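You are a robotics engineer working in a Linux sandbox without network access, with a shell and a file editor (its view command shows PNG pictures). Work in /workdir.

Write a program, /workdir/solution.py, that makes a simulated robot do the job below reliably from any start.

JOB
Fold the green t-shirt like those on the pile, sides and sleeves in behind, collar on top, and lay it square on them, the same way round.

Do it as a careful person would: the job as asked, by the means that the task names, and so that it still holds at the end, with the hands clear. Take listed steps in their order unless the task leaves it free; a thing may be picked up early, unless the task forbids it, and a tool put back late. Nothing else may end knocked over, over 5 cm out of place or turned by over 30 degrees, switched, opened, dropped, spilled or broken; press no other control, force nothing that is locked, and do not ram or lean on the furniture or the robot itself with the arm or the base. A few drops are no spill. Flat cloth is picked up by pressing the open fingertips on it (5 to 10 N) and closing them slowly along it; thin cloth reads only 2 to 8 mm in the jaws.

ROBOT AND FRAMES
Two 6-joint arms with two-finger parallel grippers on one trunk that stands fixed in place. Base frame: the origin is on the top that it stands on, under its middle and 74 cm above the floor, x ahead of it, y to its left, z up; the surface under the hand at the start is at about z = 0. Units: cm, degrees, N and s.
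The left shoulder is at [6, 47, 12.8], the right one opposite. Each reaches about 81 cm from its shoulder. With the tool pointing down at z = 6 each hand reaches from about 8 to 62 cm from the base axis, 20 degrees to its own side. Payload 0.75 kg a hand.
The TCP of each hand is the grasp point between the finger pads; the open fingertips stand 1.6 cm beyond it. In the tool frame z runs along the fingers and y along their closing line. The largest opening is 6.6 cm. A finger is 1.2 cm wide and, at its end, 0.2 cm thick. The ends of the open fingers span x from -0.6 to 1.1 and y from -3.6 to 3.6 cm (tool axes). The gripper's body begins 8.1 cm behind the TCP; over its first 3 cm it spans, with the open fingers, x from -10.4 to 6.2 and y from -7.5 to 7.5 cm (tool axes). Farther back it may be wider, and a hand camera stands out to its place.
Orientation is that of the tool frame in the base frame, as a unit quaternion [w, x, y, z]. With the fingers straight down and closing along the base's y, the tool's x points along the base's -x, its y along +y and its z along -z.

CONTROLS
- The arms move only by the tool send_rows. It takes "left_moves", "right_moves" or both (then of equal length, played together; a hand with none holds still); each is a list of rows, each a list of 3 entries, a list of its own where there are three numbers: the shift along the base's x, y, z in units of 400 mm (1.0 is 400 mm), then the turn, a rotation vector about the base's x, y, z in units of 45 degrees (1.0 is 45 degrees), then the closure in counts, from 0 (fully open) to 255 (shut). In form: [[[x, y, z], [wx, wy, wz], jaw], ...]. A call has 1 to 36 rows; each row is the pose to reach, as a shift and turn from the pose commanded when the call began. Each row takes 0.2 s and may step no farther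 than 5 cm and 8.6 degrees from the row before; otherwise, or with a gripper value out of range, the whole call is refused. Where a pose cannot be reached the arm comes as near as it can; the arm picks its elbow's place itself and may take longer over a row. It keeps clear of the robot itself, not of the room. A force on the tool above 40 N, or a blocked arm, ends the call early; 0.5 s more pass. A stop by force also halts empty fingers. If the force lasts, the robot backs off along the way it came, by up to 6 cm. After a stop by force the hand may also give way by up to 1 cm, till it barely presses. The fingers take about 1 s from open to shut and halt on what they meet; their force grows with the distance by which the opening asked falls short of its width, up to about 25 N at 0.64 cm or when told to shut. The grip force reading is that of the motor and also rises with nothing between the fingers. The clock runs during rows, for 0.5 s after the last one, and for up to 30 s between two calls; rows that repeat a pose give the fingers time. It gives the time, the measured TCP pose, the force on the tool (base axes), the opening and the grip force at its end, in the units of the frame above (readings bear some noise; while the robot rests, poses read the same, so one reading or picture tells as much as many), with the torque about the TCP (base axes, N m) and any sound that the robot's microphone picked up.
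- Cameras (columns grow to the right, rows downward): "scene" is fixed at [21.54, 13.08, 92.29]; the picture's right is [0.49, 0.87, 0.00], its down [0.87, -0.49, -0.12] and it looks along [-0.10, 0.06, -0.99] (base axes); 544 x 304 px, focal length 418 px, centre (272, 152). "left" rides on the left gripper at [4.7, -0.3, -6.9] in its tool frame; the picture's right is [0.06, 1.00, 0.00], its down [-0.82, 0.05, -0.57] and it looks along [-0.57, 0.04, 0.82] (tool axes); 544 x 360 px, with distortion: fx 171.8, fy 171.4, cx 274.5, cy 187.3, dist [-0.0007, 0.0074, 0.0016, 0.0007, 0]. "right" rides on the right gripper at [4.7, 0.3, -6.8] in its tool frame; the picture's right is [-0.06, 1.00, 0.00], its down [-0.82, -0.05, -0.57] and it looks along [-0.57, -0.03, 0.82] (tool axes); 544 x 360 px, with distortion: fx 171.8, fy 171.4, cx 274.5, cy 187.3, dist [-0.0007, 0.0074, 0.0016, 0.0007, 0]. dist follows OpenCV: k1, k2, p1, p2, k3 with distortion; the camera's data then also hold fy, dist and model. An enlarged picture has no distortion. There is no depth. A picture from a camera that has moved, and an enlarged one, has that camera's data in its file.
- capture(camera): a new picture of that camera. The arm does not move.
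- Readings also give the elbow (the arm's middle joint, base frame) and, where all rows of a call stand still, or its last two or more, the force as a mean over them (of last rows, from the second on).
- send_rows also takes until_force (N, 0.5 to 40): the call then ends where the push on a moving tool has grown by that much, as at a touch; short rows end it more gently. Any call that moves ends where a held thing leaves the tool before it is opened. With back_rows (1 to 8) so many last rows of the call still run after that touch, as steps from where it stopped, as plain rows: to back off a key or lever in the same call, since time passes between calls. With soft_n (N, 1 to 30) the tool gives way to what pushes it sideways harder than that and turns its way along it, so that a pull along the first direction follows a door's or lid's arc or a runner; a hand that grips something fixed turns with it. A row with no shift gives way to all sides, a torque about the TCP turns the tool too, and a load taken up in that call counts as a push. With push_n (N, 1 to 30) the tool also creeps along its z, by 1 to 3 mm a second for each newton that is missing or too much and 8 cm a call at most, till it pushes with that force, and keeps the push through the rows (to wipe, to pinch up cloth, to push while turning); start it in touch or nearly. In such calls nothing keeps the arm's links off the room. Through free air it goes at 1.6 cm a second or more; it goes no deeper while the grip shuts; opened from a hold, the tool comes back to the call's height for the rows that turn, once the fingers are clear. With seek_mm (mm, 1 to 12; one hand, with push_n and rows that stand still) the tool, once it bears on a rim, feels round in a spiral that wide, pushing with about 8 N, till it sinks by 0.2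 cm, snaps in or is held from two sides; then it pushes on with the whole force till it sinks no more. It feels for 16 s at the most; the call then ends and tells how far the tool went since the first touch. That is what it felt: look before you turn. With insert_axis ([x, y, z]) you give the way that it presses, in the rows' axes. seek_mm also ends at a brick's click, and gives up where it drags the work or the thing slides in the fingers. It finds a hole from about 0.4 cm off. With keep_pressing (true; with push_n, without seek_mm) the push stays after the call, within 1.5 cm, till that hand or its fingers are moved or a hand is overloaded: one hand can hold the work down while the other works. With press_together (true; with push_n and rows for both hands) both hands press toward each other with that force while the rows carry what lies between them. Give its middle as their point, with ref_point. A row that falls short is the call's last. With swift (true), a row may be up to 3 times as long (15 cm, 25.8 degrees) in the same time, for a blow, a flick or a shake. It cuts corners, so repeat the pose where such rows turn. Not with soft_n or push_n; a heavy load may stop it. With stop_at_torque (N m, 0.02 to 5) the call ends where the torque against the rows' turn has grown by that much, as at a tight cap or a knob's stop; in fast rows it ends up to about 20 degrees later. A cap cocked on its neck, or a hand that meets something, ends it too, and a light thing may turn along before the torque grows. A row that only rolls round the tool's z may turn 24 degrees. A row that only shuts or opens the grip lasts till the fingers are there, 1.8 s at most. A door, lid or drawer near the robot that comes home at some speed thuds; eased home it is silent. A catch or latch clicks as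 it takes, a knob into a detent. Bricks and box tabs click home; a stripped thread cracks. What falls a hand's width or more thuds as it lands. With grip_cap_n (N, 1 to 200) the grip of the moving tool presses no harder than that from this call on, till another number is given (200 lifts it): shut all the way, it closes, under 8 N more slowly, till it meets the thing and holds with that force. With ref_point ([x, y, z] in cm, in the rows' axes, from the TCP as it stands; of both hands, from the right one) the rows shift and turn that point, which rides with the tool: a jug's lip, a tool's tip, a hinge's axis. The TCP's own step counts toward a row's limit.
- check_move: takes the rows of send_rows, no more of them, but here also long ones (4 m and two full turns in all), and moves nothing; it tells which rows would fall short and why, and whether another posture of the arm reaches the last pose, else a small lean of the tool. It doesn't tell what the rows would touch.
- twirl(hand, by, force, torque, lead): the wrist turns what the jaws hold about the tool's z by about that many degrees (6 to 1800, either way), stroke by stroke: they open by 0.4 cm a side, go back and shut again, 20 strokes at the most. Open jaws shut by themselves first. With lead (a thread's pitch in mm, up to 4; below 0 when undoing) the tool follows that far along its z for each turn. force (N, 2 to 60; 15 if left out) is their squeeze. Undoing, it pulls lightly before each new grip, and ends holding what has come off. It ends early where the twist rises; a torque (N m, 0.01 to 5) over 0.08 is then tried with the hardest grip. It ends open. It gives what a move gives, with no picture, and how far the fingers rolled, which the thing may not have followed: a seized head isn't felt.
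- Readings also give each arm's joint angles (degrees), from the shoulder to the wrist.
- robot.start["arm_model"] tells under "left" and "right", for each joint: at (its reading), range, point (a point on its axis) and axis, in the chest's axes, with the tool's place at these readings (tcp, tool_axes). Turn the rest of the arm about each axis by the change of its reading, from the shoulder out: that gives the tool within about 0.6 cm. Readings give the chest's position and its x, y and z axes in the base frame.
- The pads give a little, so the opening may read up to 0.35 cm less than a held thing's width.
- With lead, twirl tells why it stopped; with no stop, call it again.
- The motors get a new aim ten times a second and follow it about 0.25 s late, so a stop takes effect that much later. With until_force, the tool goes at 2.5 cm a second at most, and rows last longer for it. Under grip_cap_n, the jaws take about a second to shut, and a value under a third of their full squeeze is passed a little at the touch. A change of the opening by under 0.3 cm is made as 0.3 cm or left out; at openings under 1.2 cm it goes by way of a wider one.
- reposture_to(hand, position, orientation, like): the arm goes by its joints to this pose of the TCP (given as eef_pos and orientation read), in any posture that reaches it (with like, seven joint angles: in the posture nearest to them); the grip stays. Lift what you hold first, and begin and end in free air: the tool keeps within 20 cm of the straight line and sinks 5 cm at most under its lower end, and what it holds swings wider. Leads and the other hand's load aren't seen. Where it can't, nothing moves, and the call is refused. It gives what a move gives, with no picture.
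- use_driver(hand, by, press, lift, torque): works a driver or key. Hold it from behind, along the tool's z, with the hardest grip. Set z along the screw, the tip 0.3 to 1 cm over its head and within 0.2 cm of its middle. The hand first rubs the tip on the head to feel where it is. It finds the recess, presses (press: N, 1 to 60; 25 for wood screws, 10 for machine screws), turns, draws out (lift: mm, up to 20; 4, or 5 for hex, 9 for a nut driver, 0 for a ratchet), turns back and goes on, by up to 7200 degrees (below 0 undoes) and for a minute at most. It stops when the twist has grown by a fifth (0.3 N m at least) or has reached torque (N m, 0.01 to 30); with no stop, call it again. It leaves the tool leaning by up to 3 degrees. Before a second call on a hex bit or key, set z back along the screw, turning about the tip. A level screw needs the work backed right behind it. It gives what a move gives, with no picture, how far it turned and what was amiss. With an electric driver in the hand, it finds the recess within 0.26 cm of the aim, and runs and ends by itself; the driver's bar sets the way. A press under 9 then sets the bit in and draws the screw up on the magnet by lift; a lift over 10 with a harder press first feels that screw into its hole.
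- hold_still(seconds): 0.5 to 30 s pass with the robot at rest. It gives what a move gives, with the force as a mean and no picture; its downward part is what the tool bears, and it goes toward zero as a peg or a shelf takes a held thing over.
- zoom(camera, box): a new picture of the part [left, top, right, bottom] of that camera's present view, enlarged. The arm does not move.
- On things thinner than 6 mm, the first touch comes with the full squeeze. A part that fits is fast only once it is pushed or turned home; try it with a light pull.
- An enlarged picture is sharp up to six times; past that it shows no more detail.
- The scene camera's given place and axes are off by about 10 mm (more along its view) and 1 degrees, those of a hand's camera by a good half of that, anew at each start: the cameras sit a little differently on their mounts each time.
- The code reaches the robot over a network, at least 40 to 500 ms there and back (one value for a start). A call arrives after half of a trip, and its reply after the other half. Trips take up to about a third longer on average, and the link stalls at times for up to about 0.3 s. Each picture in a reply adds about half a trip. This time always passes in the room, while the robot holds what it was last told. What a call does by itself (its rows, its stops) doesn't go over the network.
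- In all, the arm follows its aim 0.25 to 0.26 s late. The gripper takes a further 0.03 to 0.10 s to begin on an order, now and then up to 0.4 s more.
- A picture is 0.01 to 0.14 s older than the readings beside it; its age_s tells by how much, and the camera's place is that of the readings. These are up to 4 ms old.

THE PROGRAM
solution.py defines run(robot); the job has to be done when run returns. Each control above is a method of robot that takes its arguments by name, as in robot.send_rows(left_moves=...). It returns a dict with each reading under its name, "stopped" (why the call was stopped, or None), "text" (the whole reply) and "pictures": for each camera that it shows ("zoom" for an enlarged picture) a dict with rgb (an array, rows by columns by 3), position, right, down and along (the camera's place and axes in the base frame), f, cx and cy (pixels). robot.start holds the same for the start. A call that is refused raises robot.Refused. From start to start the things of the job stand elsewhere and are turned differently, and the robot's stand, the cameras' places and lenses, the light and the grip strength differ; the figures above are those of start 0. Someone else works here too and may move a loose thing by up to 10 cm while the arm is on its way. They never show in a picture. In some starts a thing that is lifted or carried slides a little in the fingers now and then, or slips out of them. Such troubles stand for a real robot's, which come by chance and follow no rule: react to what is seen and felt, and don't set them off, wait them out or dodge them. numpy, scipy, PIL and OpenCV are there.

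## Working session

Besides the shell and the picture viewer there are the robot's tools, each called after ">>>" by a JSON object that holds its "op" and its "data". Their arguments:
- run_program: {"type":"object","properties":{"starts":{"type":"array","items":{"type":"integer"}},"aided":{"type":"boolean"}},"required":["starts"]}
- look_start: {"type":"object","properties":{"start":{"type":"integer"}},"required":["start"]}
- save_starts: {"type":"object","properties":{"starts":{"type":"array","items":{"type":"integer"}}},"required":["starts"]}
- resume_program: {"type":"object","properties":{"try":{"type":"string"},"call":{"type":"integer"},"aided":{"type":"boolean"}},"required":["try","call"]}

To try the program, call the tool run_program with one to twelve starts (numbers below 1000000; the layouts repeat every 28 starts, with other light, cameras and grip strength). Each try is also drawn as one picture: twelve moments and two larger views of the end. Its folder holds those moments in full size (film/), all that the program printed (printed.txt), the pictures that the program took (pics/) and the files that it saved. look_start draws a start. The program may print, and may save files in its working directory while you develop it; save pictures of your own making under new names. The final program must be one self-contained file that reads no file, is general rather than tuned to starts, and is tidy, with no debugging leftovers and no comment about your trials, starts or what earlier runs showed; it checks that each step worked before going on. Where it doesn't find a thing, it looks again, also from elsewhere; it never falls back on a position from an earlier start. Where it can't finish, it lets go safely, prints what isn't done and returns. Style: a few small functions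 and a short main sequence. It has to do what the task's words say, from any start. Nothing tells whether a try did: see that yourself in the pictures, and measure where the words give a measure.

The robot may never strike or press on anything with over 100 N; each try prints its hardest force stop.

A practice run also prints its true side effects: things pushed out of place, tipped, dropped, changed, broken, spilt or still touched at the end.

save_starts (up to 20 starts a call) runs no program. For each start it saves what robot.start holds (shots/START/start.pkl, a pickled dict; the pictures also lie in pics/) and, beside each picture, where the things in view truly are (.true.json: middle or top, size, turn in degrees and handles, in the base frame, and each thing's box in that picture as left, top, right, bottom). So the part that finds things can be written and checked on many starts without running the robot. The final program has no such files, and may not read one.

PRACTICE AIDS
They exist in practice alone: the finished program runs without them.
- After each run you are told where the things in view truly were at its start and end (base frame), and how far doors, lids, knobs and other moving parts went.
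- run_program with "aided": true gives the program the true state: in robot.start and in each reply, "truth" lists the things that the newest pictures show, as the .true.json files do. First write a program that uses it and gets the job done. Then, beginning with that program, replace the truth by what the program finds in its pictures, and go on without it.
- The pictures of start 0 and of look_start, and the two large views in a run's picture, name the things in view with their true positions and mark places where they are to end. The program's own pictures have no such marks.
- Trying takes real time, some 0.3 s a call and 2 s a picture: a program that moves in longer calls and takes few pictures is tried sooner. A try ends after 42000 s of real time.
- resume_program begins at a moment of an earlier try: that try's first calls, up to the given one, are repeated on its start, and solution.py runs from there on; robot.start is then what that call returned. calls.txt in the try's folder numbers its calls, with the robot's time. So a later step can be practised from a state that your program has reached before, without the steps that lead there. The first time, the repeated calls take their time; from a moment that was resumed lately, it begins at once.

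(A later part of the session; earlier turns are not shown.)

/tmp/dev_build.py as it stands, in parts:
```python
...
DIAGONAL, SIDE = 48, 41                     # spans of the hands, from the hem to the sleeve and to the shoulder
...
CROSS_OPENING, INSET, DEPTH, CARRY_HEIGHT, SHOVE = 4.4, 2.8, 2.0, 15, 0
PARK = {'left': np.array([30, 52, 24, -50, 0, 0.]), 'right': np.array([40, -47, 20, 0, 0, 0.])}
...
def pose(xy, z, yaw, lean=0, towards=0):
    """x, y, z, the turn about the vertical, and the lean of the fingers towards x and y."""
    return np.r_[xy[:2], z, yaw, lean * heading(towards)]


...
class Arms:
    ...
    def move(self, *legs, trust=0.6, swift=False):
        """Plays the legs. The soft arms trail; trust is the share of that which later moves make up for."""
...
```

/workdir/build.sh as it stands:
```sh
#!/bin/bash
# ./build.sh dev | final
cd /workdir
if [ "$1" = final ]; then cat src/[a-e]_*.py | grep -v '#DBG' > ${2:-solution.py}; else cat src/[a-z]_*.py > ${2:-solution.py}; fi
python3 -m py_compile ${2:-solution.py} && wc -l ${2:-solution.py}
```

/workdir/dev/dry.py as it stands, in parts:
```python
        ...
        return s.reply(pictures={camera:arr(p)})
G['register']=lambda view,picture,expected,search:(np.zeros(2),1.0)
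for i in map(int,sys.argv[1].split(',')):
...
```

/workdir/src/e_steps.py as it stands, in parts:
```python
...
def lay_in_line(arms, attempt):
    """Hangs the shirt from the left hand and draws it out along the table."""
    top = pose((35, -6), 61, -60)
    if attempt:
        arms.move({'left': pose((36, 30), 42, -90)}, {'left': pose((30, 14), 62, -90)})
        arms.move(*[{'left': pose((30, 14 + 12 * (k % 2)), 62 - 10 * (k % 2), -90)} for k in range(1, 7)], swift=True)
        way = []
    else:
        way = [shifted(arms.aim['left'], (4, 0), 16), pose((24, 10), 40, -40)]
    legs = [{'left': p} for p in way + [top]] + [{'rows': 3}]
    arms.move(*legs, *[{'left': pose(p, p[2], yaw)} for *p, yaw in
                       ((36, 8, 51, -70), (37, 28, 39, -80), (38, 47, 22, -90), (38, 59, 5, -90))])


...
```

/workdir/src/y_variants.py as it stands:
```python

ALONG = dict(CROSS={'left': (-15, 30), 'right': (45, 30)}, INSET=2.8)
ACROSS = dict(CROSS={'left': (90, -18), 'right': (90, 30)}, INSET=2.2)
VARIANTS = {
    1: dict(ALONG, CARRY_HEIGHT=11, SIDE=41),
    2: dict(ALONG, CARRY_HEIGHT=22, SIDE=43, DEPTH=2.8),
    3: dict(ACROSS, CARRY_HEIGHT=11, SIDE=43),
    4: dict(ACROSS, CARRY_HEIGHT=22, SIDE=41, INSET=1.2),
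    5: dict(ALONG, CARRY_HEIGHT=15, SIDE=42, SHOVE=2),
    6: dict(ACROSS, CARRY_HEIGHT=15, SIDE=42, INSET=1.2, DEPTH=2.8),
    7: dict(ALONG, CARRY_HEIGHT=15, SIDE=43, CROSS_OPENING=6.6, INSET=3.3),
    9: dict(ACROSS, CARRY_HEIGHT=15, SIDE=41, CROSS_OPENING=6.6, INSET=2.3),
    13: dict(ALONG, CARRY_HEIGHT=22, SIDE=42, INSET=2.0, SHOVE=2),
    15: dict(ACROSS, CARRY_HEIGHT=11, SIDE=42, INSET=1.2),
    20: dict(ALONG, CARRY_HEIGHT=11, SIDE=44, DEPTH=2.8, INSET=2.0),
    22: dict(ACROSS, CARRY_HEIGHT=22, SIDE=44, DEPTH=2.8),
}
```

```bash
cd /workdir; sed -i "s/^G\['register'\]=/G['mount_error']=lambda *a:np.zeros(3)\nG['register']=/" dev/dry.py; python3 dev/dry.py 2,3,5,22 2>&1 | tail -30; grep -v own= /tmp/dry/log.txt | sed 's/err=[^w]*w=/w=/g' | head -150 | cut -c1-200 | grep -v "cap \|check\|REG"
```

```text
2 sim time 108
3 sim time 107
5 sim time 107
22 sim time 109
START 2 {'CROSS': {'left': (-15, 30), 'right': (45, 30)}, 'INSET': 2.8, 'CARRY_HEIGHT': 22, 'SIDE': 43, 'DEPTH': 2.8}
#1 park rows=8 t=2.3 real=0/0 | l [30.0, 52.0, 24.0, -50.0, 0.0, 0.0] w=6.6 | r [40.0, -47.0, 20.0, 0.0, 0.0, 0.0] w=6.6
#5 park rows=2 t=4.6 real=0/0 | r [40.0, -47.0, 20.0, 0.0, 0.0, 0.0] w=6.6
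#8 pinch.lineup rows=12 t=8.1 real=0/0 | l [2.4, 16.7, 8.6, 1.9, 0.0, 0.0] w=6.6
#10 pinch.lineup rows=1 t=9.4 real=0/0 | l [2.4, 16.7, 4.6, 1.9, 0.0, 0.0] w=6.6
#12 takesleeve.pinch rows=3 t=11.1 real=0/0 | l [2.4, 16.7, -0.4, 1.9, 0.0, 0.0] w=6.6
#13 takesleeve.pinch rows=1 t=12.0 real=0/0 | l [2.4, 16.7, -0.4, 1.9, 0.0, 0.0] w=0.7
GRASP {'left': ([2.4, 16.7, 1.6, 1.9, 0.0, 0.0], 0.7)}
#14 takehem.layinline rows=36 t=19.9 real=0/0 | l [35.8, 4.5, 53.5, -67.5, 37.8, -54.1] w=0.7
#15 takehem.layinline rows=23 t=25.2 real=0/0 | l [38.0, 59.0, 5.0, -90.0, 0.0, 0.0] w=0.7
#18 pinch.lineup rows=15 t=29.3 real=0/0 | r [30.4, 10.6, 8.9, 32.3, 20.3, 12.8] w=4.4
#20 pinch.lineup rows=1 t=30.6 real=0/0 | r [30.4, 10.6, 4.9, 32.3, 20.3, 12.8] w=4.4
#22 takehem.pinch rows=3 t=32.3 real=0/0 | r [30.4, 10.6, -0.1, 32.3, 20.3, 12.8] w=4.4
#23 takehem.pinch rows=1 t=33.2 real=0/0 | r [30.4, 10.6, -0.1, 32.3, 20.3, 12.8] w=0.7
GRASP {'right': ([30.4, 10.6, 1.9, 32.3, 20.3, 12.8], 0.7)}
#24 spread rows=30 t=39.9 real=0/0 | l [14.0, 32.0, 4.0, -90.0, 0.0, 0.0] w=0.7 | r [14.0, -16.0, 9.5, 90.0, 0.0, 0.0] w=0.7
#25 spread.release rows=1 t=40.8 real=0/0 | l [14.0, 32.0, 4.0, -90.0, 0.0, 0.0] w=6.6
#26 spread.release rows=2 t=41.9 real=0/0 | l [14.0, 32.0, 12.0, -90.0, 0.0, 0.0] w=6.6
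#27 spread rows=10 t=44.6 real=0/0 | l [30.0, 52.0, 24.0, -50.0, 0.0, 0.0] w=6.6
#30 pinch.lineup rows=16 t=48.9 real=0/1 | l [49.3, 23.6, 8.6, -156.3, 0.0, 0.0] w=4.4
#32 pinch.lineup rows=1 t=50.2 real=0/1 | l [49.3, 23.6, 4.6, -156.3, 0.0, 0.0] w=4.4
#34 takeshoulder.pinch rows=3 t=51.9 real=0/1 | l [49.3, 23.6, -0.4, -156.3, 0.0, 0.0] w=4.4
#35 takeshoulder.pinch rows=1 t=52.8 real=0/1 | l [49.3, 23.6, -0.4, -156.3, 0.0, 0.0] w=0.7
GRASP {'left': ([49.3, 23.6, 1.6, -156.3, 0.0, 0.0], 0.7)}
#36 foldsides rows=22 t=57.9 real=0/1 | l [47.0, 35.2, 45.0, -90.0, 29.3, -8.4] w=0.7 | r [47.0, -7.8, 45.0, 90.0, 40.5, 38.7] w=0.7
#38 foldsides rows=29 t=64.8 real=0/1 | l [38.0, 35.2, 3.0, -90.0, 0.0, -0.0] w=0.7 | r [38.0, -7.8, 3.0, 90.0, 0.0, 0.0] w=0.7
#39 foldsides.release rows=1 t=65.7 real=0/1 | l [38.0, 35.2, 3.0, -90.0, 0.0, 0.0] w=4.4 | r [38.0, -7.8, 3.0, 90.0, 0.0, 0.0] w=4.4
#40 foldsides.release rows=2 t=66.8 real=0/1 | l [38.0, 35.2, 11.0, -90.0, 0.0, 0.0] w=4.4 | r [38.0, -7.8, 11.0, 90.0, 0.0, 0.0] w=4.4
#41 foldsides.park rows=14 t=70.3 real=0/1 | l [30.0, 52.0, 24.0, -50.0, 0.0, 0.0] w=6.6 | r [40.0, -47.0, 20.0, 0.0, 0.0, 0.0] w=6.6
STRIP Oblong(middle=array([25.55562911, 12.23398728]), up=array([0.0217669 , 0.99976307]), length=np.float64(46.74375631494813), width=np.float64(17.594914249183958), sticks_out=np.float64(1.227319589
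PILE Oblong(middle=array([ 12.6621129 , -22.87664609]), up=array([0.98261124, 0.18567487]), length=np.float64(23.567277923636873), width=np.float64(20.489162778818212), sticks_out=np.float64(0.3402806
#44 layonpile rows=12 t=74.2 real=0/1 | l [26.0, -2.0, 22.0, -94.3, 1.7, -4.2] w=4.4 | r [28.0, -32.0, 22.0, -34.3, 0.0, 0.0] w=4.4
DROPS {'left': [2.0, -19.0, 7.0, -94.0, -0.0, -23.0], 'right': [4.0, -31.0, 7.0, -34.0, 0.0, 0.0]}
#47 layonpile.lineup rows=9 t=76.7 real=0/1 | l [1.8, -19.2, 13.0, -94.3, -0.7, -30.5] w=4.4 | r [4.4, -30.7, 12.7, -34.3, 0.0, 0.0] w=4.4
#50 layonpile.lineup rows=1 t=78.4 real=0/1 | l [1.8, -19.2, 10.0, -94.3, -0.5, -27.5] w=4.4 | r [4.4, -30.7, 9.7, -34.3, 0.0, 0.0] w=4.4
#53 layonpile rows=3 t=80.5 real=0/1 | l [9.8, -19.2, 19.0, -94.3, 0.6, -36.5] w=4.4 | r [12.4, -30.7, 18.7, -34.3, 0.0, 0.0] w=4.4
#56 pinch.lineup rows=13 t=83.8 real=0/1 | l [19.7, 11.7, 8.9, -16.2, 28.8, -8.4] w=4.4 | r [31.6, 11.6, 8.9, 43.8, 21.7, 20.7] w=4.4
#59 pinch.lineup rows=1 t=85.5 real=0/1 | l [19.7, 11.7, 4.9, -16.2, 28.8, -8.4] w=4.4 | r [31.6, 11.6, 4.9, 43.8, 21.7, 20.7] w=4.4
#62 layonpile.pinch rows=4 t=87.8 real=0/1 | l [19.7, 11.7, -0.9, -16.2, 28.8, -8.4] w=4.4 | r [31.6, 11.6, -0.9, 43.8, 21.7, 20.7] w=4.4
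#63 layonpile.pinch rows=1 t=88.7 real=0/1 | l [19.7, 11.7, -0.9, -16.2, 28.8, -8.4] w=0.7 | r [31.6, 11.6, -0.9, 43.8, 21.7, 20.7] w=0.7
GRASP {'left': ([19.7, 11.7, 1.9, -16.2, 28.8, -8.4], 0.7), 'right': ([31.6, 11.6, 1.9, 43.8, 21.7, 20.7], 0.7)}
#65 layonpile.carry rows=19 t=93.6 real=0/1 | l [24.9, -15.1, 22.2, -58.1, 18.1, -32.0] w=0.7 | r [36.8, -12.4, 22.0, 1.9, 10.0, 9.6] w=0.7
#67 layonpile.carry rows=21 t=98.9 real=0/1 | l [1.8, -19.2, 7.0, -94.3, -0.4, -26.0] w=0.7 | r [4.4, -30.7, 6.7, -34.3, 0.0, 0.0] w=0.7
#68 layonpile.carry rows=1 t=99.8 real=0/1 | l [1.8, -19.2, 7.0, -94.3, -0.4, -26.0] w=0.7 | r [4.4, -30.7, 6.7, -34.3, 0.0, 0.0] w=0.7
#70 layonpile rows=1 t=101.1 real=0/1 | l [1.8, -19.2, 7.0, -94.3, -0.4, -26.0] w=3.0023529411764707 | r [4.4, -30.7, 6.7, -34.3, 0.0, 0.0] w=3.0023529411764707
#71 layonpile rows=16 t=105.0 real=0/1 | l [30.0, 14.0, 28.0, -50.0, 0.0, 0.0] w=3.0023529411764707 | r [36.0, -38.0, 26.0, 0.0, 0.0, 0.0] w=3.0023529411764707
#72 layonpile.park rows=9 t=107.5 real=0/1 | l [30.0, 52.0, 24.0, -50.0, 0.0, 0.0] w=6.6 | r [40.0, -47.0, 20.0, 0.0, 0.0, 0.0] w=6.6
START 3 {'CROSS': {'left': (90, -18), 'right': (90, 30)}, 'INSET': 2.2, 'CARRY_HEIGHT': 11, 'SIDE': 43}
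#1 park rows=8 t=2.3 real=0/0 | l [30.0, 52.0, 24.0, -50.0, 0.0, 0.0] w=6.6 | r [40.0, -47.0, 20.0, 0.0, 0.0, 0.0] w=6.6
#5 park rows=2 t=4.6 real=0/0 | r [40.0, -47.0, 20.0, 0.0, 0.0, 0.0] w=6.6
#8 pinch.lineup rows=11 t=7.9 real=0/0 | l [9.5, 16.5, 8.6, 10.6, 0.0, 0.0] w=6.6
#10 pinch.lineup rows=1 t=9.2 real=0/0 | l [9.5, 16.5, 4.6, 10.6, 0.0, 0.0] w=6.6
#12 takesleeve.pinch rows=3 t=10.9 real=0/0 | l [9.5, 16.5, -0.4, 10.6, 0.0, 0.0] w=6.6
#13 takesleeve.pinch rows=1 t=11.8 real=0/0 | l [9.5, 16.5, -0.4, 10.6, 0.0, 0.0] w=0.7
GRASP {'left': ([9.5, 16.5, 1.6, 10.6, 0.0, 0.0], 0.7)}
#14 takehem.layinline rows=36 t=19.7 real=0/0 | l [35.8, 4.5, 53.5, -67.5, 37.8, -54.1] w=0.7
#15 takehem.layinline rows=23 t=25.0 real=0/0 | l [38.0, 59.0, 5.0, -90.0, 0.0, 0.0] w=0.7
#18 pinch.lineup rows=15 t=29.1 real=0/0 | r [30.4, 10.6, 8.9, 32.3, 20.3, 12.8] w=4.4
#20 pinch.lineup rows=1 t=30.4 real=0/0 | r [30.4, 10.6, 4.9, 32.3, 20.3, 12.8] w=4.4
#22 takehem.pinch rows=3 t=32.1 real=0/0 | r [30.4, 10.6, -0.1, 32.3, 20.3, 12.8] w=4.4
#23 takehem.pinch rows=1 t=33.0 real=0/0 | r [30.4, 10.6, -0.1, 32.3, 20.3, 12.8] w=0.7
GRASP {'right': ([30.4, 10.6, 1.9, 32.3, 20.3, 12.8], 0.7)}
#24 spread rows=30 t=39.7 real=0/0 | l [14.0, 32.0, 4.0, -90.0, 0.0, 0.0] w=0.7 | r [14.0, -16.0, 9.5, 90.0, 0.0, 0.0] w=0.7
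#25 spread.release rows=1 t=40.6 real=0/0 | l [14.0, 32.0, 4.0, -90.0, 0.0, 0.0] w=6.6
#26 spread.release rows=2 t=41.7 real=0/0 | l [14.0, 32.0, 12.0, -90.0, 0.0, 0.0] w=6.6
#27 spread rows=10 t=44.4 real=0/0 | l [30.0, 52.0, 24.0, -50.0, 0.0, 0.0] w=6.6
#30 pinch.lineup rows=16 t=48.7 real=0/1 | l [49.3, 23.6, 8.6, -156.3, 0.0, 0.0] w=4.4
#32 pinch.lineup rows=1 t=50.0 real=0/1 | l [49.3, 23.6, 4.6, -156.3, 0.0, 0.0] w=4.4
#34 takeshoulder.pinch rows=3 t=51.7 real=0/1 | l [49.3, 23.6, -0.4, -156.3, 0.0, 0.0] w=4.4
#35 takeshoulder.pinch rows=1 t=52.6 real=0/1 | l [49.3, 23.6, -0.4, -156.3, 0.0, 0.0] w=0.7
GRASP {'left': ([49.3, 23.6, 1.6, -156.3, 0.0, 0.0], 0.7)}
#36 foldsides rows=21 t=57.5 real=0/1 | l [47.0, 32.7, 45.0, -90.0, 30.2, -10.5] w=0.7 | r [47.0, -10.3, 45.0, 90.0, 39.5, 35.3] w=0.7
#38 foldsides rows=29 t=64.4 real=0/1 | l [38.0, 32.7, 3.0, -90.0, 0.0, -0.0] w=0.7 | r [38.0, -10.3, 3.0, 90.0, 0.0, 0.0] w=0.7
#39 foldsides.release rows=1 t=65.3 real=0/1 | l [38.0, 32.7, 3.0, -90.0, 0.0, 0.0] w=4.4 | r [38.0, -10.3, 3.0, 90.0, 0.0, 0.0] w=4.4
#40 foldsides.release rows=2 t=66.4 real=0/1 | l [38.0, 32.7, 11.0, -90.0, 0.0, 0.0] w=4.4 | r [38.0, -10.3, 11.0, 90.0, 0.0, 0.0] w=4.4
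#41 foldsides.park rows=14 t=69.9 real=0/1 | l [30.0, 52.0, 24.0, -50.0, 0.0, 0.0] w=6.6 | r [40.0, -47.0, 20.0, 0.0, 0.0, 0.0] w=6.6
STRIP Oblong(middle=array([25.55562911, 12.23398728]), up=array([0.0217669 , 0.99976307]), length=np.float64(46.74375631494813), width=np.float64(17.594914249183958), sticks_out=np.float64(1.227319589
PILE Oblong(middle=array([ 14.64476614, -24.98424888]), up=array([0.99996761, 0.00804873]), length=np.float64(23.283254982564852), width=np.float64(20.513109409668168), sticks_out=np.float64(0.3141824
```

```bash
cd /workdir; python3 - <<'E'
s=open('src/e_steps.py').read()
s=s.replace("arms.move({'left': pose((36, 30), 42, -90)}, {'left'","arms.move({'left': pose((36, 30), 42, -90), 'right': PARK['right']}, {'left'")
open('src/e_steps.py','w').write(s)
v=open('src/y_variants.py').read().replace("}\n",'}\n') 
v+='''VARIANTS.update({
    0: dict(ALONG, CARRY_HEIGHT=18, SIDE=42), 8: dict(ACROSS, CARRY_HEIGHT=18, SIDE=42, INSET=1.7),
    10: dict(ALONG, CARRY_HEIGHT=22, SIDE=42), 11: dict(ACROSS, CARRY_HEIGHT=13, SIDE=42, INSET=1.7),
    12: dict(ALONG, CARRY_HEIGHT=13, SIDE=43, CROSS_OPENING=5.5), 14: dict(ACROSS, CARRY_HEIGHT=22, SIDE=43, CROSS_OPENING=5.5, INSET=1.7),
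    16: dict(ALONG, CARRY_HEIGHT=26, SIDE=43, CROSS_OPENING=6.6), 19: dict(ACROSS, CARRY_HEIGHT=26, SIDE=43, INSET=1.7),
    23: dict(ALONG, CARRY_HEIGHT=9, SIDE=42), 24: dict(ACROSS, CARRY_HEIGHT=9, SIDE=42, INSET=1.7),
    25: dict(ALONG, CARRY_HEIGHT=18, SIDE=41, INSET=3.6), 27: dict(ACROSS, CARRY_HEIGHT=18, SIDE=41, INSET=0.6, CROSS_OPENING=6.6),
})
'''
open('src/y_variants.py','w').write(v)
E
cp solution.py dev/solution009.py; ./build.sh dev; ./build.sh dev /tmp/dev_build.py; python3 dev/dry.py 1,4,6,9 | tail
```

```text
822 solution.py
822 /tmp/dev_build.py
Not done: the shirt is partly hidden
1 sim time 12
4 sim time 109
6 sim time 109
9 sim time 109
```

>>> {"op": "run_program", "data": {"starts": [1,2,3,4,5,6,7,9,13,15,20,22], "aided": true}}

```text
start 1: the program ran to its end; ended at 12 s after 13 calls; force stops 0; side effects: none; picture: runs/010_start1/film.png
truly, at the start (base frame, cm): green t-shirt middle [12.4, 19.2, 2.6], its own corners (two of the hem, then the upper outer ends) [[15.8, 14.4, 0.6], [10.7, 15.9, 0.2], [15.4, 20.9, 0.1], [-1.8, 15.9, 0.7]], the middle of its top edge [7.7, 22.3, 0.2], 20% lying open; folded yellow t-shirt middle [6.1, -25.1, 3.1], turned -77.0 degrees; folded red t-shirt middle [7.4, -25.0, 1.0], turned -80.0 degrees
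truly, at the end (base frame, cm): green t-shirt middle [12.4, 19.2, 2.6], its own corners (two of the hem, then the upper outer ends) [[15.8, 14.4, 0.6], [10.7, 15.9, 0.2], [15.4, 20.9, 0.1], [-1.8, 15.9, 0.7]], the middle of its top edge [7.7, 22.3, 0.2], 20% lying open; folded yellow t-shirt middle [6.1, -25.1, 3.1], turned -77.0 degrees; folded red t-shirt middle [7.4, -25.0, 1.0], turned -80.0 degrees
Not done: the shirt is partly hidden

start 2: the program ran to its end; ended at 10 s after 13 calls; force stops 1, the hardest at 50 N; side effects: child tee is still touched; picture: runs/010_start2/film.png
truly, at the start (base frame, cm): green t-shirt middle [15.2, 17.7, 2.6], its own corners (two of the hem, then the upper outer ends) [[17.6, 12.2, 0.6], [12.8, 14.8, 0.2], [18.5, 18.7, 0.1], [0.6, 17.4, 0.7]], the middle of its top edge [11.3, 21.6, 0.2], 20% lying open; folded yellow t-shirt middle [13.8, -23.0, 3.1], turned -80.0 degrees; folded red t-shirt middle [15.1, -22.9, 1.0], turned -83.0 degrees
truly, at the end (base frame, cm): green t-shirt middle [15.2, 17.7, 2.6], its own corners (two of the hem, then the upper outer ends) [[17.6, 12.2, 0.6], [12.8, 14.8, 0.2], [18.5, 18.7, 0.1], [0.6, 17.4, 0.7]], the middle of its top edge [11.3, 21.6, 0.2], 20% lying open; folded yellow t-shirt middle [13.8, -23.0, 3.1], turned -80.0 degrees; folded red t-shirt middle [15.1, -22.9, 1.0], turned -83.0 degrees
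Not done: stopped in row 3 (left hand): the force on the tool passed its limit at 50 N (the readings are from after the stop); the commanded pose is now the measured one

start 3: the program ran to its end; ended at 13 s after 13 calls; force stops 1, the hardest at 58 N; side effects: child tee is still touched; picture: runs/010_start3/film.png
truly, at the start (base frame, cm): green t-shirt middle [20.1, 19.0, 2.6], its own corners (two of the hem, then the upper outer ends) [[23.3, 13.9, 0.6], [18.2, 15.8, 0.2], [23.3, 20.5, 0.1], [5.7, 16.5, 0.7]], the middle of its top edge [15.7, 22.3, 0.2], 20% lying open; folded yellow t-shirt middle [13.9, -25.1, 3.1], turned -90.0 degrees; folded red t-shirt middle [14.8, -26.0, 1.0], turned -93.0 degrees
truly, at the end (base frame, cm): green t-shirt middle [20.1, 18.9, 2.6], its own corners (two of the hem, then the upper outer ends) [[23.3, 13.9, 0.6], [18.2, 15.8, 0.2], [23.2, 20.5, 0.1], [5.7, 15.7, 0.5]], the middle of its top edge [15.7, 22.3, 0.2], 21% lying open; folded yellow t-shirt middle [13.9, -25.1, 3.1], turned -90.0 degrees; folded red t-shirt middle [14.8, -26.0, 1.0], turned -93.0 degrees
Not done: stopped in row 3 (left hand): the force on the tool passed its limit at 58 N (the readings are from after the stop); the commanded pose is now the measured one

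start 4: the program ran to its end; ended at 12 s after 13 calls; force stops 1, the hardest at 55 N; side effects: child tee is still touched; picture: runs/010_start4/film.png
truly, at the start (base frame, cm): green t-shirt middle [17.2, 16.9, 2.6], its own corners (two of the hem, then the upper outer ends) [[20.2, 11.7, 0.6], [15.2, 13.7, 0.2], [20.4, 18.3, 0.1], [2.8, 14.9, 0.7]], the middle of its top edge [12.9, 20.4, 0.2], 20% lying open; folded yellow t-shirt middle [14.2, -25.5, 3.1], turned -104.0 degrees
truly, at the end (base frame, cm): green t-shirt middle [17.2, 16.9, 2.6], its own corners (two of the hem, then the upper outer ends) [[20.2, 11.7, 0.6], [15.2, 13.7, 0.2], [20.4, 18.3, 0.1], [2.8, 14.9, 0.7]], the middle of its top edge [12.9, 20.4, 0.2], 20% lying open; folded yellow t-shirt middle [14.2, -25.5, 3.1], turned -104.0 degrees
Not done: stopped in row 3 (left hand): the force on the tool passed its limit at 55 N (the readings are from after the stop); the commanded pose is now the measured one

start 5: the program ran to its end; ended at 9 s after 13 calls; force stops 1, the hardest at 67 N; side effects: child tee is still touched; picture: runs/010_start5/film.png
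truly, at the start (base frame, cm): green t-shirt middle [22.3, 19.6, 2.6], its own corners (two of the hem, then the upper outer ends) [[24.4, 14.0, 0.6], [19.8, 16.9, 0.2], [25.7, 20.5, 0.1], [7.7, 20.0, 0.7]], the middle of its top edge [18.6, 23.8, 0.2], 20% lying open; folded yellow t-shirt middle [17.0, -21.8, 3.1], turned -61.0 degrees; folded red t-shirt middle [18.3, -21.9, 1.0], turned -63.0 degrees
truly, at the end (base frame, cm): green t-shirt middle [22.3, 19.4, 2.6], its own corners (two of the hem, then the upper outer ends) [[24.5, 14.0, 0.6], [19.8, 16.9, 0.2], [25.7, 20.5, 0.1], [7.6, 18.8, 0.4]], the middle of its top edge [18.6, 23.8, 0.2], 21% lying open; folded yellow t-shirt middle [17.0, -21.8, 3.1], turned -61.0 degrees; folded red t-shirt middle [18.3, -21.9, 1.0], turned -63.0 degrees
Not done: stopped in row 3 (left hand): the force on the tool passed its limit at 67 N (the readings are from after the stop); the commanded pose is now the measured one

start 6: the program ran to its end; ended at 11 s after 13 calls; force stops 1, the hardest at 62 N; side effects: child tee is still touched; picture: runs/010_start6/film.png
truly, at the start (base frame, cm): green t-shirt middle [20.8, 15.9, 2.6], its own corners (two of the hem, then the upper outer ends) [[20.9, 10.0, 0.6], [17.5, 14.2, 0.2], [24.3, 15.6, 0.1], [7.2, 21.2, 0.7]], the middle of its top edge [18.7, 21.1, 0.2], 21% lying open; folded yellow t-shirt middle [16.4, -23.8, 3.1], turned -106.0 degrees; folded red t-shirt middle [17.2, -25.0, 1.0], turned -108.0 degrees
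truly, at the end (base frame, cm): green t-shirt middle [20.8, 15.8, 2.6], its own corners (two of the hem, then the upper outer ends) [[20.9, 9.9, 0.6], [17.6, 14.2, 0.2], [24.3, 15.6, 0.1], [6.7, 20.0, 0.5]], the middle of its top edge [18.7, 21.1, 0.2], 21% lying open; folded yellow t-shirt middle [16.4, -23.8, 3.1], turned -106.0 degrees; folded red t-shirt middle [17.2, -25.0, 1.0], turned -108.0 degrees
Not done: stopped in row 3 (left hand): the force on the tool passed its limit at 62 N (the readings are from after the stop); the commanded pose is now the measured one

start 7: the program ran to its end; ended at 10 s after 13 calls; force stops 1, the hardest at 51 N; side effects: child tee is still touched; picture: runs/010_start7/film.png
truly, at the start (base frame, cm): green t-shirt middle [21.0, 11.6, 2.6], its own corners (two of the hem, then the upper outer ends) [[20.9, 5.6, 0.6], [17.7, 9.9, 0.2], [24.5, 11.2, 0.1], [7.6, 17.4, 0.7]], the middle of its top edge [19.1, 16.8, 0.2], 20% lying open; folded yellow t-shirt middle [14.2, -24.4, 3.1], turned -115.0 degrees; folded red t-shirt middle [14.7, -25.0, 1.0], turned -118.0 degrees
truly, at the end (base frame, cm): green t-shirt middle [21.0, 11.5, 2.6], its own corners (two of the hem, then the upper outer ends) [[20.9, 5.6, 0.6], [17.7, 10.0, 0.2], [24.5, 11.2, 0.1], [7.3, 16.7, 0.5]], the middle of its top edge [19.1, 16.8, 0.2], 20% lying open; folded yellow t-shirt middle [14.2, -24.4, 3.1], turned -115.0 degrees; folded red t-shirt middle [14.7, -25.0, 1.0], turned -118.0 degrees
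Not done: stopped in row 3 (left hand): the force on the tool passed its limit at 51 N (the readings are from after the stop); the commanded pose is now the measured one

start 9: the program ran to its end; ended at 12 s after 13 calls; force stops 1, the hardest at 58 N; side effects: child tee is still touched; picture: runs/010_start9/film.png
truly, at the start (base frame, cm): green t-shirt middle [15.3, 11.5, 2.6], its own corners (two of the hem, then the upper outer ends) [[15.1, 5.5, 0.6], [12.0, 9.9, 0.2], [18.8, 11.0, 0.1], [2.0, 17.4, 0.7]], the middle of its top edge [13.5, 16.7, 0.2], 21% lying open; folded yellow t-shirt middle [11.1, -21.7, 3.1], turned -109.0 degrees
truly, at the end (base frame, cm): green t-shirt middle [15.3, 11.5, 2.6], its own corners (two of the hem, then the upper outer ends) [[15.1, 5.5, 0.6], [12.0, 9.9, 0.2], [18.8, 11.0, 0.1], [1.8, 17.0, 0.6]], the middle of its top edge [13.5, 16.7, 0.2], 21% lying open; folded yellow t-shirt middle [11.1, -21.7, 3.1], turned -109.0 degrees; folded red t-shirt middle [11.7, -22.7, 1.0], turned -112.0 degrees
Not done: stopped in row 3 (left hand): the force on the tool passed its limit at 58 N (the readings are from after the stop); the commanded pose is now the measured one

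start 13: the program ran to its end; ended at 13 s after 13 calls; force stops 1, the hardest at 63 N; side effects: child tee is still touched; picture: runs/010_start13/film.png
truly, at the start (base frame, cm): green t-shirt middle [17.0, 16.8, 2.6], its own corners (two of the hem, then the upper outer ends) [[20.4, 11.9, 0.6], [15.2, 13.5, 0.2], [20.1, 18.5, 0.1], [2.7, 13.7, 0.7]], the middle of its top edge [12.4, 20.0, 0.2], 20% lying open; folded yellow t-shirt middle [11.4, -22.2, 3.1], turned -80.0 degrees; folded red t-shirt middle [12.8, -22.0, 1.0], turned -82.0 degrees
truly, at the end (base frame, cm): green t-shirt middle [17.0, 16.8, 2.6], its own corners (two of the hem, then the upper outer ends) [[20.4, 11.9, 0.6], [15.2, 13.5, 0.2], [20.1, 18.5, 0.1], [2.7, 13.7, 0.6]], the middle of its top edge [12.4, 20.0, 0.2], 20% lying open; folded yellow t-shirt middle [11.4, -22.2, 3.1], turned -80.0 degrees; folded red t-shirt middle [12.8, -22.0, 1.0], turned -82.0 degrees
Not done: stopped in row 3 (left hand): the force on the tool passed its limit at 63 N (the readings are from after the stop); the commanded pose is now the measured one

start 15: the program ran to its end; ended at 15 s after 13 calls; force stops 1, the hardest at 47 N; side effects: child tee is still touched; picture: runs/010_start15/film.png
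truly, at the start (base frame, cm): green t-shirt middle [22.4, 19.1, 2.6], its own corners (two of the hem, then the upper outer ends) [[22.3, 13.1, 0.6], [19.1, 17.4, 0.2], [25.9, 18.7, 0.1], [9.0, 24.8, 0.7]], the middle of its top edge [20.5, 24.3, 0.2], 21% lying open; folded yellow t-shirt middle [19.0, -22.7, 3.1], turned -94.0 degrees; folded red t-shirt middle [19.9, -24.0, 1.0], turned -97.0 degrees
truly, at the end (base frame, cm): green t-shirt middle [22.4, 18.9, 2.6], its own corners (two of the hem, then the upper outer ends) [[22.4, 13.0, 0.6], [19.1, 17.5, 0.2], [25.9, 18.7, 0.1], [8.3, 23.1, 0.5]], the middle of its top edge [20.5, 24.3, 0.2], 21% lying open; folded yellow t-shirt middle [19.0, -22.7, 3.1], turned -94.0 degrees; folded red t-shirt middle [19.9, -24.0, 1.0], turned -97.0 degrees
Not done: stopped in row 3 (left hand): the force on the tool passed its limit at 47 N (the readings are from after the stop); the commanded pose is now the measured one

start 20: the program ran to its end; ended at 14 s after 13 calls; force stops 1, the hardest at 58 N; side effects: child tee is still touched; picture: runs/010_start20/film.png
truly, at the start (base frame, cm): green t-shirt middle [17.6, 14.8, 2.6], its own corners (two of the hem, then the upper outer ends) [[18.3, 8.9, 0.6], [14.5, 12.7, 0.2], [21.1, 14.9, 0.1], [3.5, 18.6, 0.7]], the middle of its top edge [15.0, 19.7, 0.2], 20% lying open; folded yellow t-shirt middle [16.5, -22.0, 3.1], turned -99.0 degrees; folded red t-shirt middle [17.3, -23.6, 1.0], turned -102.0 degrees
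truly, at the end (base frame, cm): green t-shirt middle [17.6, 14.7, 2.6], its own corners (two of the hem, then the upper outer ends) [[18.4, 8.9, 0.6], [14.5, 12.7, 0.2], [21.1, 14.9, 0.1], [3.2, 17.9, 0.5]], the middle of its top edge [15.0, 19.7, 0.2], 21% lying open; folded yellow t-shirt middle [16.5, -22.0, 3.1], turned -99.0 degrees; folded red t-shirt middle [17.3, -23.6, 1.0], turned -102.0 degrees
Not done: stopped in row 3 (left hand): the force on the tool passed its limit at 58 N (the readings are from after the stop); the commanded pose is now the measured one

start 22: the program ran to its end; ended at 14 s after 13 calls; force stops 1, the hardest at 40 N; side effects: child tee is still touched; picture: runs/010_start22/film.png
truly, at the start (base frame, cm): green t-shirt middle [17.1, 15.3, 2.6], its own corners (two of the hem, then the upper outer ends) [[19.0, 9.6, 0.6], [14.5, 12.6, 0.2], [20.5, 16.1, 0.1], [2.5, 16.2, 0.7]], the middle of its top edge [13.6, 19.6, 0.2], 21% lying open; folded yellow t-shirt middle [4.8, -24.3, 3.1], turned -90.0 degrees; folded red t-shirt middle [5.8, -25.1, 1.0], turned -92.0 degrees
truly, at the end (base frame, cm): green t-shirt middle [17.1, 15.3, 2.6], its own corners (two of the hem, then the upper outer ends) [[19.0, 9.6, 0.6], [14.6, 12.6, 0.2], [20.5, 16.1, 0.1], [2.6, 16.1, 0.7]], the middle of its top edge [13.6, 19.6, 0.2], 20% lying open; folded yellow t-shirt middle [4.8, -24.3, 3.1], turned -90.0 degrees; folded red t-shirt middle [5.8, -25.1, 1.0], turned -92.0 degrees
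Not done: stopped in row 3 (left hand): the force on the tool passed its limit at 40 N (the readings are from after the stop); the commanded pose is now the measured one
```

>>> {"op": "run_program", "data": {"starts": [0,8,10,11,12,14,16,19,23,24,25,27], "aided": true}}

```text
start 0: the program ran to its end; ended at 123 s after 39 calls; force stops 0; side effects: child tee is still touched; picture: runs/011_start0/film.png
truly, at the start (base frame, cm): green t-shirt middle [20.1, 0.1, 2.6], its own corners (two of the hem, then the upper outer ends) [[20.4, -5.9, 0.6], [16.9, -1.8, 0.2], [23.6, -0.1, 0.1], [6.3, 4.9, 0.7]], the middle of its top edge [17.9, 5.2, 0.2], 20% lying open; folded yellow t-shirt middle [13.8, -23.4, 3.1], turned -106.0 degrees; folded red t-shirt middle [14.5, -24.6, 1.0], turned -108.0 degrees
truly, at the end (base frame, cm): green t-shirt middle [37.5, 32.2, 1.6], its own corners (two of the hem, then the upper outer ends) [[38.1, 23.3, 2.4], [27.5, 15.0, 0.2], [40.6, 14.0, 0.1], [38.2, 61.7, 5.0]], the middle of its top edge [38.9, 38.5, 0.4], 38% lying open; folded yellow t-shirt middle [13.8, -23.4, 3.1], turned -106.0 degrees; folded red t-shirt middle [14.5, -24.6, 1.0], turned -108.0 degrees
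the hem does not lie flat
the hem does not lie flat
the hem does not lie flat
the hem does not lie flat
the hem does not lie flat
Not done: the hem could not be picked up

start 8: the program ran to its end; ended at 14 s after 15 calls; force stops 1, the hardest at 56 N; side effects: child tee is still touched; picture: runs/011_start8/film.png
truly, at the start (base frame, cm): green t-shirt middle [23.6, 18.2, 2.6], its own corners (two of the hem, then the upper outer ends) [[24.8, 12.4, 0.6], [20.7, 15.8, 0.2], [27.0, 18.6, 0.1], [9.2, 20.8, 0.7]], the middle of its top edge [20.5, 22.9, 0.2], 20% lying open; folded yellow t-shirt middle [20.5, -24.1, 3.1], turned -93.0 degrees; folded red t-shirt middle [21.4, -25.3, 1.0], turned -96.0 degrees
truly, at the end (base frame, cm): green t-shirt middle [23.6, 18.0, 2.6], its own corners (two of the hem, then the upper outer ends) [[24.9, 12.3, 0.6], [20.7, 15.8, 0.2], [27.0, 18.6, 0.1], [8.9, 19.6, 0.5]], the middle of its top edge [20.5, 22.9, 0.2], 21% lying open; folded yellow t-shirt middle [20.5, -24.1, 3.1], turned -93.0 degrees; folded red t-shirt middle [21.4, -25.3, 1.0], turned -96.0 degrees
Not done: stopped in row 3 (left hand): the force on the tool passed its limit at 56 N (the readings are from after the stop); the commanded pose is now the measured one

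start 10: the program ran to its end; ended at 12 s after 13 calls; force stops 1, the hardest at 46 N; side effects: child tee is still touched; picture: runs/011_start10/film.png
truly, at the start (base frame, cm): green t-shirt middle [22.9, 14.1, 2.6], its own corners (two of the hem, then the upper outer ends) [[25.9, 8.9, 0.6], [20.9, 10.9, 0.2], [26.1, 15.5, 0.1], [8.5, 12.0, 0.7]], the middle of its top edge [18.6, 17.6, 0.2], 20% lying open
truly, at the end (base frame, cm): green t-shirt middle [22.9, 13.9, 2.6], its own corners (two of the hem, then the upper outer ends) [[26.0, 8.9, 0.6], [20.9, 10.9, 0.2], [26.1, 15.5, 0.1], [8.5, 11.1, 0.5]], the middle of its top edge [18.6, 17.5, 0.2], 21% lying open; folded yellow t-shirt middle [21.5, -9.0, 3.1], turned -95.0 degrees; folded red t-shirt middle [22.3, -10.3, 1.0], turned -97.0 degrees
Not done: stopped in row 3 (left hand): the force on the tool passed its limit at 46 N (the readings are from after the stop); the commanded pose is now the measured one

start 11: the program ran to its end; ended at 12 s after 13 calls; force stops 1, the hardest at 48 N; side effects: child tee is still touched; picture: runs/011_start11/film.png
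truly, at the start (base frame, cm): green t-shirt middle [18.7, 7.8, 2.6], its own corners (two of the hem, then the upper outer ends) [[19.4, 1.9, 0.6], [15.6, 5.7, 0.2], [22.2, 7.9, 0.1], [4.6, 11.7, 0.7]], the middle of its top edge [16.1, 12.7, 0.2], 20% lying open; folded yellow t-shirt middle [24.3, -25.6, 3.1], turned -74.0 degrees; folded red t-shirt middle [25.7, -25.4, 1.0], turned -77.0 degrees
truly, at the end (base frame, cm): green t-shirt middle [18.7, 7.7, 2.6], its own corners (two of the hem, then the upper outer ends) [[19.4, 1.9, 0.6], [15.6, 5.7, 0.2], [22.2, 7.9, 0.1], [4.3, 10.8, 0.5]], the middle of its top edge [16.1, 12.7, 0.2], 20% lying open; folded yellow t-shirt middle [24.3, -25.6, 3.1], turned -74.0 degrees; folded red t-shirt middle [25.7, -25.4, 1.0], turned -77.0 degrees
Not done: stopped in row 3 (left hand): the force on the tool passed its limit at 48 N (the readings are from after the stop); the commanded pose is now the measured one

start 12: the program ran to its end; ended at 14 s after 13 calls; force stops 1, the hardest at 45 N; side effects: child tee is still touched; picture: runs/011_start12/film.png
truly, at the start (base frame, cm): green t-shirt middle [20.7, 11.2, 2.6], its own corners (two of the hem, then the upper outer ends) [[25.1, 7.0, 0.6], [19.7, 7.6, 0.2], [23.4, 13.4, 0.1], [7.4, 5.1, 0.7]], the middle of its top edge [15.6, 13.3, 0.2], 20% lying open; folded yellow t-shirt middle [20.1, -22.4, 3.1], turned -73.0 degrees; folded red t-shirt middle [21.5, -22.1, 1.0], turned -75.0 degrees
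truly, at the end (base frame, cm): green t-shirt middle [20.7, 11.2, 2.6], its own corners (two of the hem, then the upper outer ends) [[25.1, 7.0, 0.6], [19.7, 7.6, 0.2], [23.4, 13.4, 0.1], [7.4, 5.1, 0.8]], the middle of its top edge [15.6, 13.3, 0.2], 20% lying open; folded yellow t-shirt middle [20.1, -22.4, 3.1], turned -73.0 degrees; folded red t-shirt middle [21.5, -22.1, 1.0], turned -75.0 degrees
Not done: stopped in row 3 (left hand): the force on the tool passed its limit at 45 N (the readings are from after the stop); the commanded pose is now the measured one

start 14: the program ran to its end; ended at 12 s after 15 calls; force stops 1, the hardest at 51 N; side effects: child tee is still touched; picture: runs/011_start14/film.png
truly, at the start (base frame, cm): green t-shirt middle [23.1, 14.1, 2.6], its own corners (two of the hem, then the upper outer ends) [[23.2, 8.2, 0.6], [19.8, 12.4, 0.2], [26.6, 13.8, 0.1], [9.5, 19.4, 0.7]], the middle of its top edge [21.0, 19.3, 0.2], 20% lying open; folded yellow t-shirt middle [21.9, -15.9, 3.1], turned -119.0 degrees; folded red t-shirt middle [22.4, -16.6, 1.0], turned -122.0 degrees
truly, at the end (base frame, cm): green t-shirt middle [23.1, 14.1, 2.6], its own corners (two of the hem, then the upper outer ends) [[23.2, 8.2, 0.6], [19.8, 12.4, 0.2], [26.6, 13.8, 0.1], [9.4, 19.1, 0.6]], the middle of its top edge [21.0, 19.3, 0.2], 20% lying open; folded yellow t-shirt middle [21.9, -15.9, 3.1], turned -119.0 degrees; folded red t-shirt middle [22.4, -16.6, 1.0], turned -122.0 degrees
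Not done: stopped in row 3 (left hand): the force on the tool passed its limit at 51 N (the readings are from after the stop); the commanded pose is now the measured one

start 16: the program ran to its end; ended at 116 s after 56 calls; force stops 0; side effects: none; picture: runs/011_start16/film.png
truly, at the start (base frame, cm): green t-shirt middle [12.6, 16.6, 2.6], its own corners (two of the hem, then the upper outer ends) [[16.5, 12.0, 0.6], [11.2, 13.1, 0.2], [15.5, 18.5, 0.1], [-1.3, 12.1, 0.7]], the middle of its top edge [7.8, 19.3, 0.2], 20% lying open; folded yellow t-shirt middle [13.0, -20.8, 3.1], turned -100.0 degrees; folded red t-shirt middle [13.9, -22.4, 1.0], turned -102.0 degrees
truly, at the end (base frame, cm): green t-shirt middle [29.4, 17.4, 0.7], its own corners (two of the hem, then the upper outer ends) [[25.5, -7.0, 0.2], [34.8, -7.1, 0.2], [26.9, 28.6, 0.9], [35.8, 28.2, 0.1]], the middle of its top edge [29.4, 38.9, 0.2], 52% lying open; folded yellow t-shirt middle [13.0, -20.8, 3.1], turned -100.0 degrees; folded red t-shirt middle [13.9, -22.4, 1.0], turned -102.0 degrees
Not done: the right hand cannot get there

start 19: the program ran to its end; ended at 12 s after 13 calls; force stops 1, the hardest at 59 N; side effects: child tee is still touched; picture: runs/011_start19/film.png
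truly, at the start (base frame, cm): green t-shirt middle [12.6, 13.9, 2.6], its own corners (two of the hem, then the upper outer ends) [[14.1, 8.1, 0.6], [9.8, 11.3, 0.2], [16.0, 14.4, 0.1], [-1.9, 15.7, 0.7]], the middle of its top edge [9.3, 18.4, 0.2], 20% lying open; folded yellow t-shirt middle [13.0, -20.8, 3.1], turned -99.0 degrees; folded red t-shirt middle [13.8, -22.4, 1.0], turned -102.0 degrees
truly, at the end (base frame, cm): green t-shirt middle [12.5, 13.7, 2.6], its own corners (two of the hem, then the upper outer ends) [[14.1, 8.0, 0.6], [9.8, 11.3, 0.2], [16.0, 14.4, 0.1], [-2.2, 14.9, 0.4]], the middle of its top edge [9.3, 18.4, 0.2], 21% lying open; folded yellow t-shirt middle [13.0, -20.8, 3.1], turned -99.0 degrees; folded red t-shirt middle [13.8, -22.4, 1.0], turned -102.0 degrees
Not done: stopped in row 3 (left hand): the force on the tool passed its limit at 59 N (the readings are from after the stop); the commanded pose is now the measured one

start 23: the program ran to its end; ended at 11 s after 13 calls; force stops 1, the hardest at 48 N; side effects: child tee is still touched; picture: runs/011_start23/film.png
truly, at the start (base frame, cm): green t-shirt middle [20.2, 9.8, 2.6], its own corners (two of the hem, then the upper outer ends) [[22.7, 4.4, 0.6], [17.9, 6.8, 0.2], [23.5, 10.9, 0.1], [5.6, 9.0, 0.7]], the middle of its top edge [16.1, 13.6, 0.2], 20% lying open; folded yellow t-shirt middle [21.0, -22.3, 3.1], turned -62.0 degrees; folded red t-shirt middle [22.3, -22.5, 1.0], turned -65.0 degrees
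truly, at the end (base frame, cm): green t-shirt middle [20.2, 9.7, 2.6], its own corners (two of the hem, then the upper outer ends) [[22.7, 4.4, 0.6], [17.9, 6.8, 0.2], [23.5, 10.9, 0.1], [5.5, 8.6, 0.5]], the middle of its top edge [16.1, 13.6, 0.2], 20% lying open; folded yellow t-shirt middle [21.0, -22.3, 3.1], turned -62.0 degrees; folded red t-shirt middle [22.3, -22.5, 1.0], turned -65.0 degrees
Not done: stopped in row 3 (left hand): the force on the tool passed its limit at 48 N (the readings are from after the stop); the commanded pose is now the measured one

start 24: the program ran to its end; ended at 13 s after 13 calls; force stops 1, the hardest at 44 N; side effects: child tee is still touched; picture: runs/011_start24/film.png
truly, at the start (base frame, cm): green t-shirt middle [22.4, 10.1, 2.6], its own corners (two of the hem, then the upper outer ends) [[24.1, 4.3, 0.6], [19.7, 7.5, 0.2], [25.9, 10.7, 0.1], [7.9, 11.6, 0.7]], the middle of its top edge [19.1, 14.5, 0.2], 21% lying open; folded yellow t-shirt middle [17.1, -24.4, 3.1], turned -73.0 degrees; folded red t-shirt middle [18.4, -24.2, 1.0], turned -76.0 degrees
truly, at the end (base frame, cm): green t-shirt middle [22.4, 10.0, 2.6], its own corners (two of the hem, then the upper outer ends) [[24.1, 4.3, 0.6], [19.8, 7.5, 0.2], [25.9, 10.7, 0.1], [7.8, 10.8, 0.5]], the middle of its top edge [19.1, 14.5, 0.2], 21% lying open; folded yellow t-shirt middle [17.1, -24.4, 3.1], turned -73.0 degrees; folded red t-shirt middle [18.4, -24.2, 1.0], turned -76.0 degrees
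Not done: stopped in row 3 (left hand): the force on the tool passed its limit at 44 N (the readings are from after the stop); the commanded pose is now the measured one

start 25: the program ran to its end; ended at 17 s after 22 calls; force stops 0; side effects: none; picture: runs/011_start25/film.png
truly, at the start (base frame, cm): green t-shirt middle [13.8, 14.1, 2.6], its own corners (two of the hem, then the upper outer ends) [[17.2, 9.3, 0.6], [12.1, 10.8, 0.2], [16.8, 15.8, 0.1], [-0.4, 10.8, 0.7]], the middle of its top edge [9.1, 17.2, 0.2], 21% lying open
truly, at the end (base frame, cm): green t-shirt middle [13.8, 14.1, 2.6], its own corners (two of the hem, then the upper outer ends) [[17.2, 9.3, 0.6], [12.1, 10.8, 0.2], [16.8, 15.8, 0.1], [-0.4, 10.8, 0.7]], the middle of its top edge [9.1, 17.2, 0.2], 21% lying open; folded yellow t-shirt middle [1.6, -23.4, 3.1], turned -95.0 degrees; folded red t-shirt middle [2.5, -24.7, 1.0], turned -97.0 degrees
Not done: the arms do not get there

start 27: the program ran to its end; ended at 10 s after 13 calls; force stops 1, the hardest at 69 N; side effects: child tee is still touched; picture: runs/011_start27/film.png
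truly, at the start (base frame, cm): green t-shirt middle [12.5, 18.4, 2.6], its own corners (two of the hem, then the upper outer ends) [[12.4, 12.4, 0.6], [9.2, 16.7, 0.2], [16.0, 18.0, 0.1], [-0.9, 24.2, 0.7]], the middle of its top edge [10.6, 23.6, 0.2], 20% lying open; folded yellow t-shirt middle [22.2, -13.9, 3.1], turned -70.0 degrees; folded red t-shirt middle [23.5, -13.8, 1.0], turned -72.0 degrees
truly, at the end (base frame, cm): green t-shirt middle [12.5, 18.4, 2.6], its own corners (two of the hem, then the upper outer ends) [[12.4, 12.4, 0.6], [9.2, 16.7, 0.2], [16.0, 18.0, 0.1], [-0.9, 24.1, 0.7]], the middle of its top edge [10.6, 23.6, 0.2], 20% lying open; folded yellow t-shirt middle [22.2, -13.9, 3.1], turned -70.0 degrees; folded red t-shirt middle [23.5, -13.8, 1.0], turned -72.0 degrees
Not done: stopped in row 3 (left hand): the force on the tool passed its limit at 69 N (the readings are from after the stop); the commanded pose is now the measured one
```

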